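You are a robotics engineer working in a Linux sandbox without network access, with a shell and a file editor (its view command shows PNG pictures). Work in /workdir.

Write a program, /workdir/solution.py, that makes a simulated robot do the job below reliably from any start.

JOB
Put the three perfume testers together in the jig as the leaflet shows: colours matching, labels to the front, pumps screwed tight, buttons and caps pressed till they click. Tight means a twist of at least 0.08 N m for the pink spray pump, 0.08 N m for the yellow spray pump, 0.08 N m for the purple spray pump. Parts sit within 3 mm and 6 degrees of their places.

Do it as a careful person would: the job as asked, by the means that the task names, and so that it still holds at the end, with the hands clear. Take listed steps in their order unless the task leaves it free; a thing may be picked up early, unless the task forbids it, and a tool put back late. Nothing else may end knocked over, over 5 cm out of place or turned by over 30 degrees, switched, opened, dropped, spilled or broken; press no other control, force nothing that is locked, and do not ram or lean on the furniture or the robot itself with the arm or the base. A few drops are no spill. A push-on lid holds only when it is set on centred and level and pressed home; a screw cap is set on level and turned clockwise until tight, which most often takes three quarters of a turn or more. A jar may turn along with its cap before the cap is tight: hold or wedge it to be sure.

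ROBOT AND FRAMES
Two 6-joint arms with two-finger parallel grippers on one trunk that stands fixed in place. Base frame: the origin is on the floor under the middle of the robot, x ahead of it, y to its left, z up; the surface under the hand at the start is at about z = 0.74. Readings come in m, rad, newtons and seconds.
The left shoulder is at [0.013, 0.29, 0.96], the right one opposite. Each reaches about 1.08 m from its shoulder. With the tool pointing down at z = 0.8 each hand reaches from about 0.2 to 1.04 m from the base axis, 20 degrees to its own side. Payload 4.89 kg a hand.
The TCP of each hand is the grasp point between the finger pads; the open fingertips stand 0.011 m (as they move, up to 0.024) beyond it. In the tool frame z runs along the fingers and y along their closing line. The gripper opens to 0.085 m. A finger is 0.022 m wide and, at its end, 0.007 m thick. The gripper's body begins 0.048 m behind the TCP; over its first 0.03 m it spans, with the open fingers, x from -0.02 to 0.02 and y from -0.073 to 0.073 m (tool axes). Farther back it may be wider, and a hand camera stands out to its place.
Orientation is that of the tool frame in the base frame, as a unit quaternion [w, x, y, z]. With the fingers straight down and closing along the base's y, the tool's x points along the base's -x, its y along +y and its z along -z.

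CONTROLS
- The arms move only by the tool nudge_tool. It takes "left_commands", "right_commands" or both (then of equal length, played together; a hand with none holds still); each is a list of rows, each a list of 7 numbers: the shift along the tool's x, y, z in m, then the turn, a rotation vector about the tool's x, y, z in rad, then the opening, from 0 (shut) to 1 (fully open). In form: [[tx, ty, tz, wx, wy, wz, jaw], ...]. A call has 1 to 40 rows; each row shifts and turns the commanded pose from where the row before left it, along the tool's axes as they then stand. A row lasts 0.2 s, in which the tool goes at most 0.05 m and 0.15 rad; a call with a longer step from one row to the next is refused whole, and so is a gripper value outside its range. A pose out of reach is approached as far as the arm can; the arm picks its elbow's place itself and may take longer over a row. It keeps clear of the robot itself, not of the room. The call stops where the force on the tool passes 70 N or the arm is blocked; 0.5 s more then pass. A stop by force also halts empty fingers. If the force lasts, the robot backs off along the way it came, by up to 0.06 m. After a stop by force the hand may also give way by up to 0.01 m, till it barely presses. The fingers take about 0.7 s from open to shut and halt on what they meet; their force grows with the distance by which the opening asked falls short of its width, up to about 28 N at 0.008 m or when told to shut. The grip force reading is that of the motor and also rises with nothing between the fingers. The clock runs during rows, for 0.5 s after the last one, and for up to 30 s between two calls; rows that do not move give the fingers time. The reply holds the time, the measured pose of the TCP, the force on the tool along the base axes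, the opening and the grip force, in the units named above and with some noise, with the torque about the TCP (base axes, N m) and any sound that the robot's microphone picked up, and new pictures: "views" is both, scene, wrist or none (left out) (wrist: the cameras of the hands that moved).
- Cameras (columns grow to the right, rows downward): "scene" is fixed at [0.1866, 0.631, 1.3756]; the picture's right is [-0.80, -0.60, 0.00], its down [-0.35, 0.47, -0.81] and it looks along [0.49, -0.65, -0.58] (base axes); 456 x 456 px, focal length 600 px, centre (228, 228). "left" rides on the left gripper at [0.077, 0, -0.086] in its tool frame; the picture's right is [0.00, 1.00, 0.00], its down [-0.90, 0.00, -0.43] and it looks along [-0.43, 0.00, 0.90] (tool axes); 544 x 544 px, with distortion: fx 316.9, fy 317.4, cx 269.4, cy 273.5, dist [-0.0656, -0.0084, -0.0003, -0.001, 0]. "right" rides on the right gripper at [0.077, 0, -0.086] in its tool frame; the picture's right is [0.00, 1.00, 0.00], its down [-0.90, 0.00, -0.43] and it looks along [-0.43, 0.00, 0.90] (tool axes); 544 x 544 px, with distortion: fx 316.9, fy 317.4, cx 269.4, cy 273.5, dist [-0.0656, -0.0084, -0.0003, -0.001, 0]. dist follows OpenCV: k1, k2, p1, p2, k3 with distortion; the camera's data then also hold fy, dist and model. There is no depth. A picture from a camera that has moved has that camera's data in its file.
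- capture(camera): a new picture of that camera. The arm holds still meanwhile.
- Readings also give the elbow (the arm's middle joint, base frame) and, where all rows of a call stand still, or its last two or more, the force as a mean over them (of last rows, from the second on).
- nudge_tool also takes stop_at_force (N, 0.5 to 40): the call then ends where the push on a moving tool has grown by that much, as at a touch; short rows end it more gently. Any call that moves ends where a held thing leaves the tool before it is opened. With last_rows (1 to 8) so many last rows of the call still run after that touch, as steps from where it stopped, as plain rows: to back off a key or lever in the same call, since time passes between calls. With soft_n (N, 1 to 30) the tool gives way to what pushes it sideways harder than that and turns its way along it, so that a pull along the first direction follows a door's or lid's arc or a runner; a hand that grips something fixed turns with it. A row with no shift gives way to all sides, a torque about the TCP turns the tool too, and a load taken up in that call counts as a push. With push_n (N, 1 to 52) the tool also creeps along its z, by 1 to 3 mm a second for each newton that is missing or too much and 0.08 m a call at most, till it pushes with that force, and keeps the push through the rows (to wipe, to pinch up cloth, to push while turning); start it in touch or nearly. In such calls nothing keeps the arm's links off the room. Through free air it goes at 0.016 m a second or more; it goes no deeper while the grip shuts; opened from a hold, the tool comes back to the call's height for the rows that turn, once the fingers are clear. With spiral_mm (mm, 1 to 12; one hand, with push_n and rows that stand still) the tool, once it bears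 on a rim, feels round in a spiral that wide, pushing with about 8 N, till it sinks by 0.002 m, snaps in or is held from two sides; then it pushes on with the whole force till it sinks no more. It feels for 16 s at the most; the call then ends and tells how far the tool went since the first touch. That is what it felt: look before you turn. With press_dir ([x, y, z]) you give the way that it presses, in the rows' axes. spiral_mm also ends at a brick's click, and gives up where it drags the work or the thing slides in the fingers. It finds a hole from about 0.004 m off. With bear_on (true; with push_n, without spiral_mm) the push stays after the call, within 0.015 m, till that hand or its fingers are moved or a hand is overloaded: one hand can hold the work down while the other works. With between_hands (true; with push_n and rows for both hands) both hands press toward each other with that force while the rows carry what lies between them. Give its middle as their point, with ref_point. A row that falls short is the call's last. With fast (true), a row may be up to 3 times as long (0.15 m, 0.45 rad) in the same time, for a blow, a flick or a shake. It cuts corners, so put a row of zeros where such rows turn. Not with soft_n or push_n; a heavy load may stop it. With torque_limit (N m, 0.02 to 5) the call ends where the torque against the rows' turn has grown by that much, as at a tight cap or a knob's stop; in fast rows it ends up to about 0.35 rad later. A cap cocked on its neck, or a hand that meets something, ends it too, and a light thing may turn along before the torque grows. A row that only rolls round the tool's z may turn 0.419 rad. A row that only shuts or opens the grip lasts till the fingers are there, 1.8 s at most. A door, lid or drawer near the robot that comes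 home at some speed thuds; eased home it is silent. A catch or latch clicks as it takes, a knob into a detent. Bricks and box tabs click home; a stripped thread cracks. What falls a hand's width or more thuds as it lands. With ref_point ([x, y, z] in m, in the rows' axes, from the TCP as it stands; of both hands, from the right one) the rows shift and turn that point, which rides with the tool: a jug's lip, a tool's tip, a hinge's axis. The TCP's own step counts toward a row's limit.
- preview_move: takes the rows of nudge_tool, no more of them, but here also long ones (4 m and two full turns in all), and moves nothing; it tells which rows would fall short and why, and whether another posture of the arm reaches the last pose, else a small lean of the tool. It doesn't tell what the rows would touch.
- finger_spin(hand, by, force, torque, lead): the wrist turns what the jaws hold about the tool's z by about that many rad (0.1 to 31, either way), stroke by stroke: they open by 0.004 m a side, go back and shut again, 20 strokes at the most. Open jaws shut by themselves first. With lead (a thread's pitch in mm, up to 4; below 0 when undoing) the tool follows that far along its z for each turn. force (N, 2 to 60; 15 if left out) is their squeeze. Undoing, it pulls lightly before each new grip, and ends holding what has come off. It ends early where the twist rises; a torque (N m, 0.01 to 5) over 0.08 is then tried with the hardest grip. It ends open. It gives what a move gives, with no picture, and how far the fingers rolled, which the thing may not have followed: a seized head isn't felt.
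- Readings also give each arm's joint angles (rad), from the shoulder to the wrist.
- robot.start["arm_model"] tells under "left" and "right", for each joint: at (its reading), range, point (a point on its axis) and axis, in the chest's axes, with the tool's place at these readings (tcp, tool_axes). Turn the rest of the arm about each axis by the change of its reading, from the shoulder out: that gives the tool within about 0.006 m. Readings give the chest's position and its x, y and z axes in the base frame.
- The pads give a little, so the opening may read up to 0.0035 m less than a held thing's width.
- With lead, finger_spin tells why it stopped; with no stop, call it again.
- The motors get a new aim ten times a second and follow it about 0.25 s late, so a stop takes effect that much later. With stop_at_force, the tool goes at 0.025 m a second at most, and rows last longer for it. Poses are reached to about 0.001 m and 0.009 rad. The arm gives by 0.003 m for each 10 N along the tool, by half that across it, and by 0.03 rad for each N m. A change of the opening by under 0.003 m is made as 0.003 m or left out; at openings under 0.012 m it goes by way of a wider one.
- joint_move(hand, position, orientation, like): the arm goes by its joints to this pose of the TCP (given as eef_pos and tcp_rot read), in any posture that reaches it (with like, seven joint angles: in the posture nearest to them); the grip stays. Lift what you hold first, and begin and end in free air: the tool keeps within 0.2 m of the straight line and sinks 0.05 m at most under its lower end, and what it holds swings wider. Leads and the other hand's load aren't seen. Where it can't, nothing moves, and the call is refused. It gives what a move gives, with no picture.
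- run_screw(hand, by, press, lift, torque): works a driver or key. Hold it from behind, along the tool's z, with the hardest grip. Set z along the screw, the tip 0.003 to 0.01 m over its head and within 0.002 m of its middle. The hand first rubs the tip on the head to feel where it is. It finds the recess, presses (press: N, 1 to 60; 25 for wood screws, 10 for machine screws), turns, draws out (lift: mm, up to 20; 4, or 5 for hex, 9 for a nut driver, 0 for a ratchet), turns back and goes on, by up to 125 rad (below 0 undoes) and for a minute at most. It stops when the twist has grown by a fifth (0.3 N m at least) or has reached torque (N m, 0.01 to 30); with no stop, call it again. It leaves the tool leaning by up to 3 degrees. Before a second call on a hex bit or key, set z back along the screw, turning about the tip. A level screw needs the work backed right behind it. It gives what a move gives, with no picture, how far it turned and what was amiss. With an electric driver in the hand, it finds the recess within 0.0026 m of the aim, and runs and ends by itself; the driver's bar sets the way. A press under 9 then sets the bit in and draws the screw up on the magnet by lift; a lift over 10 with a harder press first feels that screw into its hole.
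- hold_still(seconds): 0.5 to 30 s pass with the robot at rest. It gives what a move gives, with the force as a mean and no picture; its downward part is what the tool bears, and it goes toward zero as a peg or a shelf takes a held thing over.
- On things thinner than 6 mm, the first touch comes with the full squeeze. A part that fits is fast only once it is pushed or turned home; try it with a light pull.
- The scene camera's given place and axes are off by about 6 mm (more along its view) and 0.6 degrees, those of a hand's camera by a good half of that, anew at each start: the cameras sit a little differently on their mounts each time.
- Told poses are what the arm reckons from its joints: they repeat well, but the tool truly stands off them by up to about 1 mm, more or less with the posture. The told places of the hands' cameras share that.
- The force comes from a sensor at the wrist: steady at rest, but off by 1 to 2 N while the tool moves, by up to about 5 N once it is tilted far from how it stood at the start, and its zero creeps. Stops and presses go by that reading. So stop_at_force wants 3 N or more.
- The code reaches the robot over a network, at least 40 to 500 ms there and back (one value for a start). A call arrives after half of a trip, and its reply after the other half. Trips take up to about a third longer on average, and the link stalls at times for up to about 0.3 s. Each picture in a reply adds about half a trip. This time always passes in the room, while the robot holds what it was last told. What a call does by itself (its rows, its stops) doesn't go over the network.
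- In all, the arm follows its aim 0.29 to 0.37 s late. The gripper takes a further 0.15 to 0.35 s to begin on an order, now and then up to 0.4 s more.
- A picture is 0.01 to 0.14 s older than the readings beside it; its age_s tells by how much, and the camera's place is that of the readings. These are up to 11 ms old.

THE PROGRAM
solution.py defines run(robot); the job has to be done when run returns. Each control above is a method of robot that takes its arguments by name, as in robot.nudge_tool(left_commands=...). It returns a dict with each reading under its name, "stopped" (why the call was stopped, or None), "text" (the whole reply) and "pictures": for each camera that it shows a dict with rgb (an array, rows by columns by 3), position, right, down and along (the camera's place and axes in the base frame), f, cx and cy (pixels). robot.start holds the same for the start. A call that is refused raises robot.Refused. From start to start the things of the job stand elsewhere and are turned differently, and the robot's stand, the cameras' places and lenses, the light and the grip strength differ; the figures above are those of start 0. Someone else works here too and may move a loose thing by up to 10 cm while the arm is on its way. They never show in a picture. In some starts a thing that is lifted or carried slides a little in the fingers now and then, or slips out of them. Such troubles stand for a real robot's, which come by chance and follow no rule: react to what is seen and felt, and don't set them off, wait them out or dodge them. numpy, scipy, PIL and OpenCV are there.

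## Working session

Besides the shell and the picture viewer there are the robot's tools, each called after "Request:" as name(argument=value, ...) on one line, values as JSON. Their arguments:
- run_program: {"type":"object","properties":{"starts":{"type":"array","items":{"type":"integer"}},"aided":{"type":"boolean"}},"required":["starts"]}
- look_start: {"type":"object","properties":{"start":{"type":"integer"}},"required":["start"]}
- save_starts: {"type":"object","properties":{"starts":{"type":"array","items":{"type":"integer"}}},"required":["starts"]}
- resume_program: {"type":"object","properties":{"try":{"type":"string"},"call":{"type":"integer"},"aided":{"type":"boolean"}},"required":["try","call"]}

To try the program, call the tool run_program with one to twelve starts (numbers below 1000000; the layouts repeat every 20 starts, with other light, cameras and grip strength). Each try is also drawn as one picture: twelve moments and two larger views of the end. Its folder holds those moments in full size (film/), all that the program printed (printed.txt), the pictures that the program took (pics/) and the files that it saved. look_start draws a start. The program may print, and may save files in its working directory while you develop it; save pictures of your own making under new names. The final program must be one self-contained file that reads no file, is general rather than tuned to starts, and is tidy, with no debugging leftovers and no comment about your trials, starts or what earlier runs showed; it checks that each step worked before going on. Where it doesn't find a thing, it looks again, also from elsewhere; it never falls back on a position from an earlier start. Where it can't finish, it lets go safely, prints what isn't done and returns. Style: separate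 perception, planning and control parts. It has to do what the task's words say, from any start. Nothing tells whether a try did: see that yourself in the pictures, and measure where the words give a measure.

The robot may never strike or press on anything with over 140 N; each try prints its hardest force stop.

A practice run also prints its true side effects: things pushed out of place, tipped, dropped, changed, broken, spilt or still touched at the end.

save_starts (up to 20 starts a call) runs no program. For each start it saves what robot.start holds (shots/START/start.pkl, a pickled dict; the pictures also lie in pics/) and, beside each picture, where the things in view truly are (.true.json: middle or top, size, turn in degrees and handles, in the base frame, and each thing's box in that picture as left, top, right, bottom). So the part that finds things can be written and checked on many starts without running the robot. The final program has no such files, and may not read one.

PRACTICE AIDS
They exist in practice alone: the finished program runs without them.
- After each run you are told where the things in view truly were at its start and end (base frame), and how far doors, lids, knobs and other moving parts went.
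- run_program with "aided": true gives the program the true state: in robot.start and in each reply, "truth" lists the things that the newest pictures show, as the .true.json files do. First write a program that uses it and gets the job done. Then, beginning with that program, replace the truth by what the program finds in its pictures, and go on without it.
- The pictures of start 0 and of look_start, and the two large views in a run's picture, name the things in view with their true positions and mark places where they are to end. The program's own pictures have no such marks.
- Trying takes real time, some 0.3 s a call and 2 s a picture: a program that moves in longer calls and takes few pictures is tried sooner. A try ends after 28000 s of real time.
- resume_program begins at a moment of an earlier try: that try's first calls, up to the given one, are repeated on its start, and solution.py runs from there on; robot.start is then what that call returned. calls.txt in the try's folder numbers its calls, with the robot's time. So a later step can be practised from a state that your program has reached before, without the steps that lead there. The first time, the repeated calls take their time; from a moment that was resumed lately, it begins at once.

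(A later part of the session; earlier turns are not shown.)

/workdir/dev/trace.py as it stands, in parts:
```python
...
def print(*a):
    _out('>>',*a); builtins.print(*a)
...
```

View /workdir/runs/024_start206/film.png

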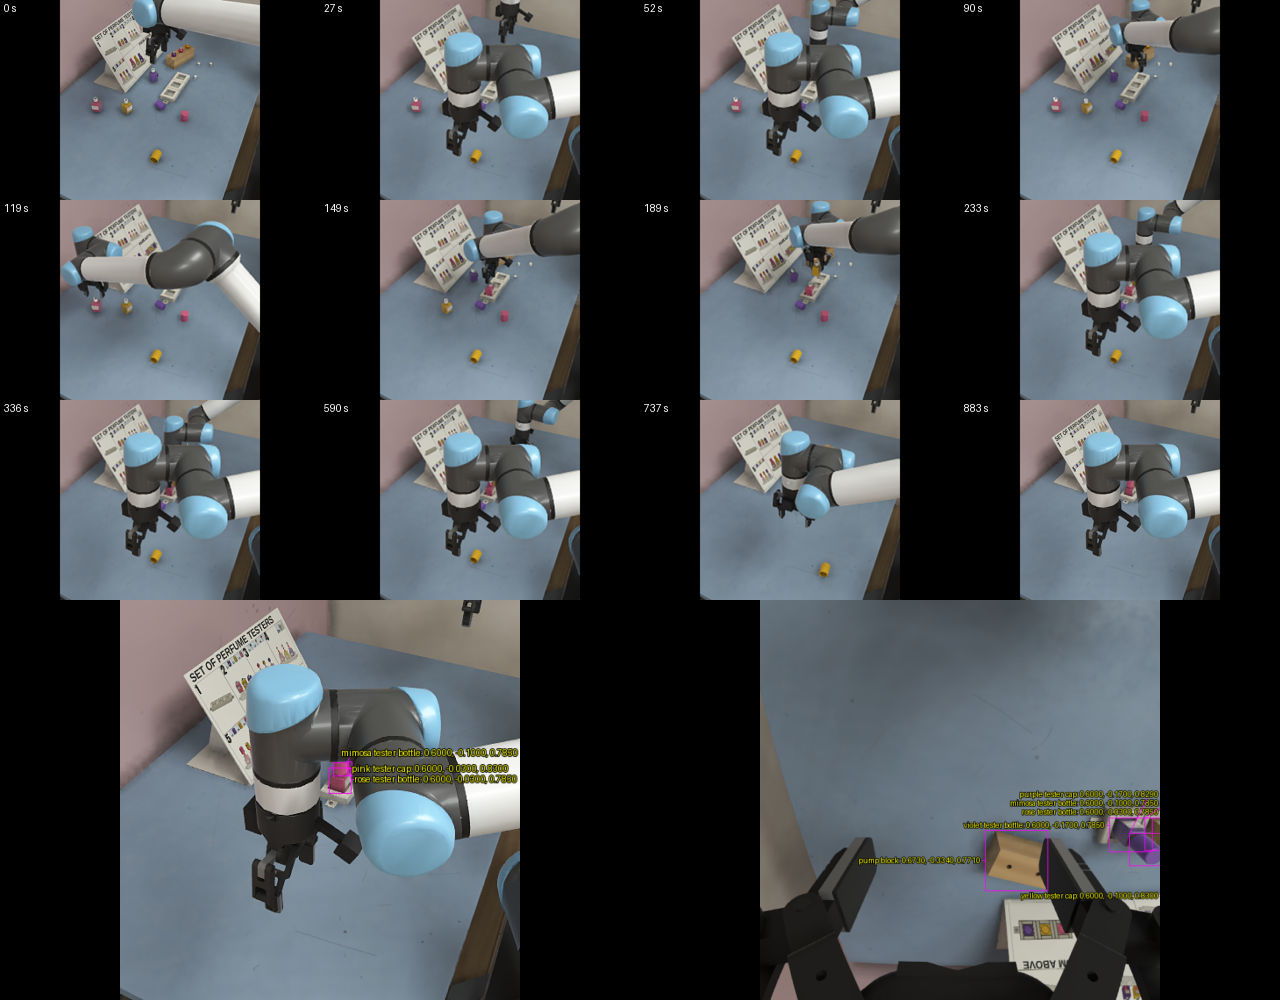

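Request:
run_program(starts=[210,211,212,213,214,215,216,217,218,219])

```text
start 210: the program ran to its end; ended at 735 s after 421 calls; force stops 0; side effects: none; picture: runs/025_start210/film.png
truly, at the start (base frame, m): rose tester bottle middle [0.84, 0.311, 0.777], turned 98.0 degrees; mimosa tester bottle middle [0.586, 0.199, 0.777], turned 121.0 degrees; violet tester bottle middle [0.979, 0.309, 0.777], turned -80.0 degrees; pink spray pump middle [0.858, -0.295, 0.79], turned -99.0 degrees; spray button middle [0.7, -0.196, 0.747], turned -87.0 degrees; pink tester cap middle [0.781, 0.243, 0.756], turned -54.0 degrees; yellow spray pump middle [0.85, -0.352, 0.79], turned -99.0 degrees; spray button middle [0.786, -0.279, 0.747], turned -78.0 degrees; yellow tester cap middle [0.883, 0.245, 0.756], turned -99.0 degrees; purple spray pump middle [0.867, -0.238, 0.79], turned -99.0 degrees; spray button middle [0.693, -0.307, 0.747], turned 142.0 degrees; purple tester cap middle [0.674, 0.073, 0.756], turned -147.0 degrees; pump block middle [0.858, -0.295, 0.771], turned -99.0 degrees
truly, at the end (base frame, m): rose tester bottle middle [0.75, 0.02, 0.785], turned -89.0 degrees; mimosa tester bottle middle [0.75, -0.05, 0.785], turned -91.0 degrees; violet tester bottle middle [0.75, -0.12, 0.785], turned -89.0 degrees; pink tester cap middle [0.75, 0.02, 0.829], turned 165.0 degrees; yellow tester cap middle [0.75, -0.05, 0.83], turned 179.0 degrees; purple tester cap middle [0.75, -0.12, 0.83], turned 180.0 degrees
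All three testers are together.

start 211: the program ran to its end; ended at 892 s after 411 calls; force stops 0; side effects: none; picture: runs/025_start211/film.png
truly, at the start (base frame, m): rose tester bottle middle [0.883, 0.373, 0.777], turned 33.0 degrees; mimosa tester bottle middle [0.592, -0.018, 0.777], turned 170.0 degrees; violet tester bottle middle [0.536, 0.252, 0.777], turned 57.0 degrees; pink spray pump middle [0.851, -0.246, 0.79], turned -94.0 degrees; spray button middle [0.598, -0.104, 0.747], turned -77.0 degrees; pink tester cap middle [0.805, 0.218, 0.756], turned 103.0 degrees; yellow spray pump middle [0.847, -0.304, 0.79], turned -94.0 degrees; spray button middle [0.786, -0.258, 0.747], turned -98.0 degrees; yellow tester cap middle [0.571, 0.364, 0.756], turned -7.0 degrees; purple spray pump middle [0.854, -0.188, 0.79], turned -94.0 degrees; spray button middle [0.664, -0.251, 0.747], turned -65.0 degrees; purple tester cap middle [0.655, 0.206, 0.756], turned 11.0 degrees; pump block middle [0.851, -0.246, 0.771], turned -94.0 degrees
truly, at the end (base frame, m): rose tester bottle middle [0.7, 0.07, 0.785], turned -90.0 degrees; mimosa tester bottle middle [0.7, 0.0, 0.785], turned -90.0 degrees; violet tester bottle middle [0.7, -0.07, 0.785], turned -89.0 degrees; pink tester cap middle [0.7, 0.07, 0.83], turned 173.0 degrees; yellow tester cap middle [0.7, 0.0, 0.83], turned 180.0 degrees; purple tester cap middle [0.7, -0.07, 0.83], turned 179.0 degrees
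All three testers are together.

start 212: the program ran to its end; ended at 973 s after 507 calls; force stops 0; side effects: none; picture: runs/025_start212/film.png
truly, at the start (base frame, m): rose tester bottle middle [0.675, 0.472, 0.777], turned 159.0 degrees; mimosa tester bottle middle [0.709, 0.13, 0.777], turned -166.0 degrees; violet tester bottle middle [0.676, 0.226, 0.777], turned 96.0 degrees; pink spray pump middle [0.7, -0.23, 0.79], turned -110.0 degrees; spray button middle [0.479, -0.105, 0.747], turned -87.0 degrees; pink tester cap middle [0.554, 0.299, 0.756], turned -3.0 degrees; yellow spray pump middle [0.68, -0.284, 0.79], turned -110.0 degrees; spray button middle [0.537, -0.152, 0.747], turned -78.0 degrees; yellow tester cap middle [0.641, 0.356, 0.756], turned 87.0 degrees; purple spray pump middle [0.719, -0.175, 0.79], turned -110.0 degrees; spray button middle [0.57, -0.309, 0.747], turned -97.0 degrees; purple tester cap middle [0.526, 0.138, 0.756], turned 98.0 degrees; pump block middle [0.7, -0.23, 0.771], turned -110.0 degrees; leaflet middle [0.926, -0.116, 0.873], turned -83.0 degrees
truly, at the end (base frame, m): rose tester bottle middle [0.6, 0.07, 0.785], turned -90.0 degrees; mimosa tester bottle middle [0.6, 0.001, 0.785], turned -90.0 degrees; violet tester bottle middle [0.6, -0.07, 0.785], turned -89.0 degrees; pink tester cap middle [0.6, 0.07, 0.83], turned 151.0 degrees; yellow tester cap middle [0.6, 0.001, 0.83], turned -179.0 degrees; purple tester cap middle [0.6, -0.07, 0.83], turned -168.0 degrees; pump block middle [0.7, -0.23, 0.771], turned -110.0 degrees
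button of the pink tester: it is not where it was
cap of the pink tester: there is no free way for the right arm
All three testers are together.

start 213: the program ran to its end; ended at 924 s after 430 calls; force stops 0; side effects: none; picture: runs/025_start213/film.png
truly, at the start (base frame, m): rose tester bottle middle [0.716, 0.242, 0.777], turned 77.0 degrees; mimosa tester bottle middle [0.781, 0.076, 0.777], turned 101.0 degrees; violet tester bottle middle [0.817, 0.18, 0.777], turned 122.0 degrees; pink spray pump middle [0.773, -0.19, 0.79], turned -105.0 degrees; spray button middle [0.555, -0.057, 0.747], turned -105.0 degrees; pink tester cap middle [0.545, 0.357, 0.756], turned 2.0 degrees; yellow spray pump middle [0.758, -0.246, 0.79], turned -105.0 degrees; spray button middle [0.563, -0.091, 0.747], turned -79.0 degrees; yellow tester cap middle [0.73, 0.345, 0.76], turned -90.0 degrees; purple spray pump middle [0.788, -0.134, 0.79], turned -105.0 degrees; spray button middle [0.634, -0.15, 0.747], turned -58.0 degrees; purple tester cap middle [0.521, 0.147, 0.756], turned -42.0 degrees; pump block middle [0.773, -0.19, 0.771], turned -105.0 degrees
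truly, at the end (base frame, m): rose tester bottle middle [0.65, 0.17, 0.785], turned -89.0 degrees; mimosa tester bottle middle [0.65, 0.1, 0.785], turned -90.0 degrees; violet tester bottle middle [0.65, 0.03, 0.785], turned -89.0 degrees; pink tester cap middle [0.65, 0.17, 0.83], turned 168.0 degrees; yellow tester cap middle [0.65, 0.1, 0.83], turned -105.0 degrees; purple tester cap middle [0.65, 0.03, 0.83], turned -180.0 degrees
All three testers are together.

start 214: the program ran to its end; ended at 776 s after 436 calls; force stops 0; side effects: none; picture: runs/025_start214/film.png
truly, at the start (base frame, m): rose tester bottle middle [0.481, 0.162, 0.777], turned 32.0 degrees; mimosa tester bottle middle [0.619, 0.499, 0.777], turned 66.0 degrees; violet tester bottle middle [0.848, 0.391, 0.777], turned 144.0 degrees; pink spray pump middle [0.699, -0.152, 0.79], turned -90.0 degrees; spray button middle [0.516, -0.165, 0.747], turned 91.0 degrees; pink tester cap middle [0.658, 0.216, 0.756], turned -88.0 degrees; yellow spray pump middle [0.699, -0.21, 0.79], turned -90.0 degrees; spray button middle [0.503, -0.123, 0.747], turned -59.0 degrees; yellow tester cap middle [0.555, 0.407, 0.756], turned 74.0 degrees; purple spray pump middle [0.699, -0.094, 0.79], turned -90.0 degrees; spray button middle [0.503, -0.225, 0.747], turned -101.0 degrees; purple tester cap middle [0.53, 0.271, 0.76], turned -123.0 degrees; pump block middle [0.699, -0.152, 0.771], turned -90.0 degrees; leaflet middle [0.889, -0.065, 0.873], turned -92.0 degrees
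truly, at the end (base frame, m): rose tester bottle middle [0.6, 0.12, 0.785], turned -89.0 degrees; mimosa tester bottle middle [0.6, 0.05, 0.785], turned -89.0 degrees; violet tester bottle middle [0.6, -0.02, 0.785], turned -90.0 degrees; pink tester cap middle [0.6, 0.12, 0.83], turned 164.0 degrees; yellow tester cap middle [0.6, 0.05, 0.83], turned -179.0 degrees; purple tester cap middle [0.6, -0.02, 0.83], turned -153.0 degrees
All three testers are together.

start 215: the program ran to its end; ended at 781 s after 463 calls; force stops 0; side effects: none; picture: runs/025_start215/film.png
truly, at the start (base frame, m): rose tester bottle middle [0.679, 0.246, 0.777], turned -118.0 degrees; mimosa tester bottle middle [0.498, 0.139, 0.777], turned 56.0 degrees; violet tester bottle middle [0.472, 0.397, 0.777], turned -32.0 degrees; pink spray pump middle [0.703, -0.042, 0.79], turned -97.0 degrees; spray button middle [0.527, -0.146, 0.747], turned -52.0 degrees; pink tester cap middle [0.474, 0.273, 0.76], turned -71.0 degrees; yellow spray pump middle [0.695, -0.099, 0.79], turned -97.0 degrees; spray button middle [0.577, -0.141, 0.747], turned -78.0 degrees; yellow tester cap middle [0.587, 0.506, 0.756], turned 26.0 degrees; purple spray pump middle [0.711, 0.016, 0.79], turned -97.0 degrees; spray button middle [0.595, -0.096, 0.747], turned 42.0 degrees; purple tester cap middle [0.685, 0.324, 0.76], turned -86.0 degrees; pump block middle [0.703, -0.042, 0.771], turned -97.0 degrees; leaflet middle [0.905, -0.003, 0.873], turned -92.0 degrees
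truly, at the end (base frame, m): rose tester bottle middle [0.6, 0.17, 0.785], turned -89.0 degrees; mimosa tester bottle middle [0.6, 0.1, 0.785], turned -90.0 degrees; violet tester bottle middle [0.6, 0.03, 0.785], turned -90.0 degrees; pink tester cap middle [0.6, 0.17, 0.83], turned -90.0 degrees; yellow tester cap middle [0.6, 0.1, 0.83], turned 168.0 degrees; purple tester cap middle [0.6, 0.03, 0.829], turned -116.0 degrees
All three testers are together.

start 216: the program ran to its end; ended at 909 s after 478 calls; force stops 0; side effects: none; picture: runs/025_start216/film.png
truly, at the start (base frame, m): rose tester bottle middle [0.827, 0.306, 0.777], turned 65.0 degrees; mimosa tester bottle middle [0.792, 0.129, 0.777], turned -95.0 degrees; violet tester bottle middle [0.708, 0.384, 0.777], turned -159.0 degrees; pink spray pump middle [0.747, -0.167, 0.79], turned -85.0 degrees; spray button middle [0.698, -0.035, 0.747], turned -8.0 degrees; pink tester cap middle [0.619, 0.353, 0.76], turned -88.0 degrees; yellow spray pump middle [0.752, -0.225, 0.79], turned -85.0 degrees; spray button middle [0.747, -0.017, 0.747], turned -84.0 degrees; yellow tester cap middle [0.516, 0.474, 0.756], turned 9.0 degrees; purple spray pump middle [0.742, -0.11, 0.79], turned -85.0 degrees; spray button middle [0.621, -0.222, 0.747], turned -68.0 degrees; purple tester cap middle [0.727, 0.293, 0.756], turned -34.0 degrees; pump block middle [0.747, -0.167, 0.771], turned -85.0 degrees; leaflet middle [0.957, 0.034, 0.873], turned -91.0 degrees
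truly, at the end (base frame, m): rose tester bottle middle [0.65, 0.17, 0.785], turned -90.0 degrees; mimosa tester bottle middle [0.65, 0.1, 0.785], turned -90.0 degrees; violet tester bottle middle [0.65, 0.03, 0.785], turned -89.0 degrees; pink tester cap middle [0.65, 0.17, 0.83], turned -103.0 degrees; yellow tester cap middle [0.65, 0.1, 0.83], turned -170.0 degrees; purple tester cap middle [0.65, 0.03, 0.83], turned 179.0 degrees
button of the yellow tester: it is not where it was
All three testers are together.

start 217: the program ran to its end; ended at 820 s after 491 calls; force stops 0; side effects: none; picture: runs/025_start217/film.png
truly, at the start (base frame, m): rose tester bottle middle [0.487, 0.212, 0.777], turned 148.0 degrees; mimosa tester bottle middle [0.742, 0.371, 0.777], turned -62.0 degrees; violet tester bottle middle [0.729, 0.115, 0.777], turned -104.0 degrees; pink spray pump middle [0.7, -0.134, 0.79], turned -120.0 degrees; spray button middle [0.455, -0.089, 0.747], turned -110.0 degrees; pink tester cap middle [0.662, 0.267, 0.76], turned -60.0 degrees; yellow spray pump middle [0.671, -0.184, 0.79], turned -120.0 degrees; spray button middle [0.568, -0.127, 0.747], turned 101.0 degrees; yellow tester cap middle [0.665, 0.381, 0.756], turned 64.0 degrees; purple spray pump middle [0.729, -0.083, 0.79], turned -120.0 degrees; spray button middle [0.502, -0.221, 0.747], turned -116.0 degrees; purple tester cap middle [0.604, 0.286, 0.76], turned -99.0 degrees; pump block middle [0.7, -0.134, 0.771], turned -120.0 degrees; leaflet middle [0.929, 0.075, 0.873], turned -84.0 degrees
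truly, at the end (base frame, m): rose tester bottle middle [0.6, 0.12, 0.785], turned -90.0 degrees; mimosa tester bottle middle [0.6, 0.05, 0.785], turned -90.0 degrees; violet tester bottle middle [0.6, -0.02, 0.785], turned -89.0 degrees; pink tester cap middle [0.6, 0.12, 0.83], turned -75.0 degrees; yellow tester cap middle [0.6, 0.05, 0.83], turned 179.0 degrees; purple tester cap middle [0.6, -0.02, 0.83], turned -137.0 degrees
button of the pink tester: it is not where it was
button of the pink tester: it is not where it was
All three testers are together.

start 218: the program ran to its end; ended at 681 s after 387 calls; force stops 0; side effects: none; picture: runs/025_start218/film.png
truly, at the start (base frame, m): rose tester bottle middle [0.667, 0.365, 0.777], turned 100.0 degrees; mimosa tester bottle middle [0.702, 0.059, 0.777], turned 176.0 degrees; violet tester bottle middle [0.713, 0.179, 0.777], turned 30.0 degrees; pink spray pump middle [0.681, -0.298, 0.79], turned -83.0 degrees; spray button middle [0.677, -0.145, 0.747], turned -55.0 degrees; pink tester cap middle [0.503, 0.142, 0.76], turned -72.0 degrees; yellow spray pump middle [0.688, -0.356, 0.79], turned -83.0 degrees; spray button middle [0.576, -0.263, 0.747], turned -69.0 degrees; yellow tester cap middle [0.458, 0.222, 0.76], turned -115.0 degrees; purple spray pump middle [0.674, -0.241, 0.79], turned -83.0 degrees; spray button middle [0.496, -0.299, 0.747], turned -96.0 degrees; purple tester cap middle [0.468, 0.082, 0.76], turned -97.0 degrees; pump block middle [0.681, -0.298, 0.771], turned -83.0 degrees; leaflet middle [0.89, -0.003, 0.873], turned -90.0 degrees
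truly, at the end (base frame, m): rose tester bottle middle [0.6, 0.07, 0.785], turned -89.0 degrees; mimosa tester bottle middle [0.6, 0.0, 0.785], turned -90.0 degrees; violet tester bottle middle [0.6, -0.07, 0.785], turned -89.0 degrees; pink tester cap middle [0.6, 0.07, 0.829], turned -90.0 degrees; yellow tester cap middle [0.6, 0.0, 0.83], turned -135.0 degrees; purple tester cap middle [0.6, -0.07, 0.829], turned -97.0 degrees; pump block middle [0.681, -0.298, 0.771], turned -83.0 degrees
All three testers are together.

start 219: the program ran to its end; ended at 870 s after 464 calls; force stops 0; side effects: none; picture: runs/025_start219/film.png
truly, at the start (base frame, m): rose tester bottle middle [0.417, 0.319, 0.777], turned 111.0 degrees; mimosa tester bottle middle [0.691, -0.103, 0.777], turned 173.0 degrees; violet tester bottle middle [0.78, 0.362, 0.777], turned -72.0 degrees; pink spray pump middle [0.71, -0.259, 0.79], turned -78.0 degrees; spray button middle [0.524, -0.094, 0.747], turned 84.0 degrees; pink tester cap middle [0.673, 0.292, 0.76], turned -119.0 degrees; yellow spray pump middle [0.722, -0.316, 0.79], turned -78.0 degrees; spray button middle [0.56, -0.145, 0.747], turned -109.0 degrees; yellow tester cap middle [0.487, 0.333, 0.756], turned -47.0 degrees; purple spray pump middle [0.698, -0.202, 0.79], turned -78.0 degrees; spray button middle [0.496, -0.249, 0.747], turned -45.0 degrees; purple tester cap middle [0.484, 0.19, 0.76], turned -95.0 degrees; leaflet middle [0.883, 0.088, 0.873], turned -102.0 degrees; pump block middle [0.71, -0.259, 0.771], turned -78.0 degrees
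truly, at the end (base frame, m): rose tester bottle middle [0.6, 0.07, 0.785], turned -89.0 degrees; mimosa tester bottle middle [0.6, 0.0, 0.785], turned -89.0 degrees; violet tester bottle middle [0.6, -0.07, 0.785], turned -90.0 degrees; pink tester cap middle [0.6, 0.07, 0.83], turned -134.0 degrees; yellow tester cap middle [0.6, 0.0, 0.83], turned -169.0 degrees; purple tester cap middle [0.6, -0.07, 0.83], turned -112.0 degrees; pump block middle [0.71, -0.259, 0.771], turned -78.0 degrees
bottle of the pink tester: it is not where it was
All three testers are together.
```

```bash
cd /workdir && md5sum solution.py solution_final_candidate.bak && python3 -c "import ast;ast.parse(open('solution.py').read());print('ok')" && ls runs | tail -25 && for d in runs/024_* runs/025_*; do echo "== $d"; tail -n 4 $d/printed.txt; done
```

```text
2437f595fd3a4a28e7231ce5e8afa83d  solution.py
2437f595fd3a4a28e7231ce5e8afa83d  solution_final_candidate.bak
ok
023_start44
023_start48
023_start59
023_start63
023_start77
024_start200
024_start201
024_start202
024_start203
024_start204
024_start205
024_start206
024_start207
024_start208
024_start209
025_start210
025_start211
025_start212
025_start213
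025_start214
025_start215
025_start216
025_start217
025_start218
025_start219
== runs/024_start200
bottle of the pink tester: it is not where it was
All three testers are together.
== runs/024_start201
All three testers are together.
== runs/024_start202
All three testers are together.
== runs/024_start203
All three testers are together.
== runs/024_start204
All three testers are together.
== runs/024_start205
bottle of the purple tester: it is not where it was
All three testers are together.
== runs/024_start206
cap of the yellow tester: stopped in row 6 (left hand): the held thing left the tool; the commanded pose is now the measured one
  it slipped from the fingers
All three testers are together.
== runs/024_start207
bottle of the yellow tester: it is not where it was
All three testers are together.
== runs/024_start208
All three testers are together.
== runs/024_start209
All three testers are together.
== runs/025_start210
All three testers are together.
== runs/025_start211
All three testers are together.
== runs/025_start212
button of the pink tester: it is not where it was
cap of the pink tester: there is no free way for the right arm
All three testers are together.
== runs/025_start213
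All three testers are together.
== runs/025_start214
All three testers are together.
== runs/025_start215
All three testers are together.
== runs/025_start216
button of the yellow tester: it is not where it was
All three testers are together.
== runs/025_start217
button of the pink tester: it is not where it was
button of the pink tester: it is not where it was
All three testers are together.
== runs/025_start218
All three testers are together.
== runs/025_start219
bottle of the pink tester: it is not where it was
All three testers are together.
```

```bash
cd /workdir && grep -n -i -E "not where|slip|drop|slid|lost|route" runs/024_*/printed.txt runs/025_*/printed.txt; echo; d=$(ls -d runs/025_* | tail -1); ls $d/pics | grep png | tail -8; echo $d
```

```text
runs/024_start200/printed.txt:1:bottle of the pink tester: it is not where it was
runs/024_start205/printed.txt:1:bottle of the purple tester: it is not where it was
runs/024_start206/printed.txt:2:  it slipped from the fingers
runs/024_start207/printed.txt:1:bottle of the yellow tester: it is not where it was
runs/025_start212/printed.txt:1:button of the pink tester: it is not where it was
runs/025_start216/printed.txt:1:button of the yellow tester: it is not where it was
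runs/025_start217/printed.txt:1:button of the pink tester: it is not where it was
runs/025_start217/printed.txt:2:button of the pink tester: it is not where it was
runs/025_start219/printed.txt:1:bottle of the pink tester: it is not where it was

483_left.png
486_left.png
488_left.png
492_left.png
494_left.png
496_left.png
499_left.png
506_left.png
runs/025_start219
```

View /workdir/runs/025_start219/pics/506_left.png

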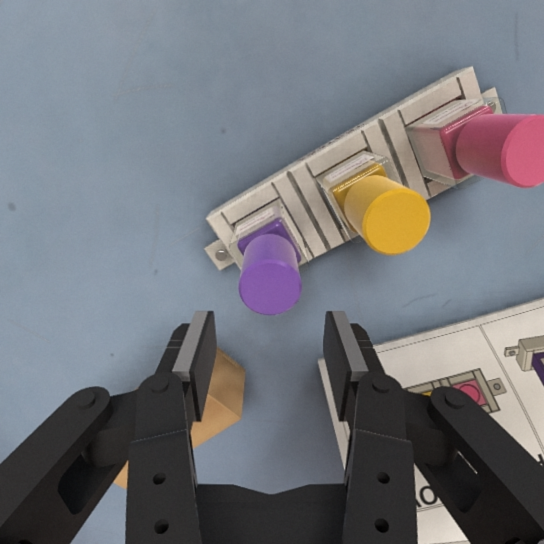

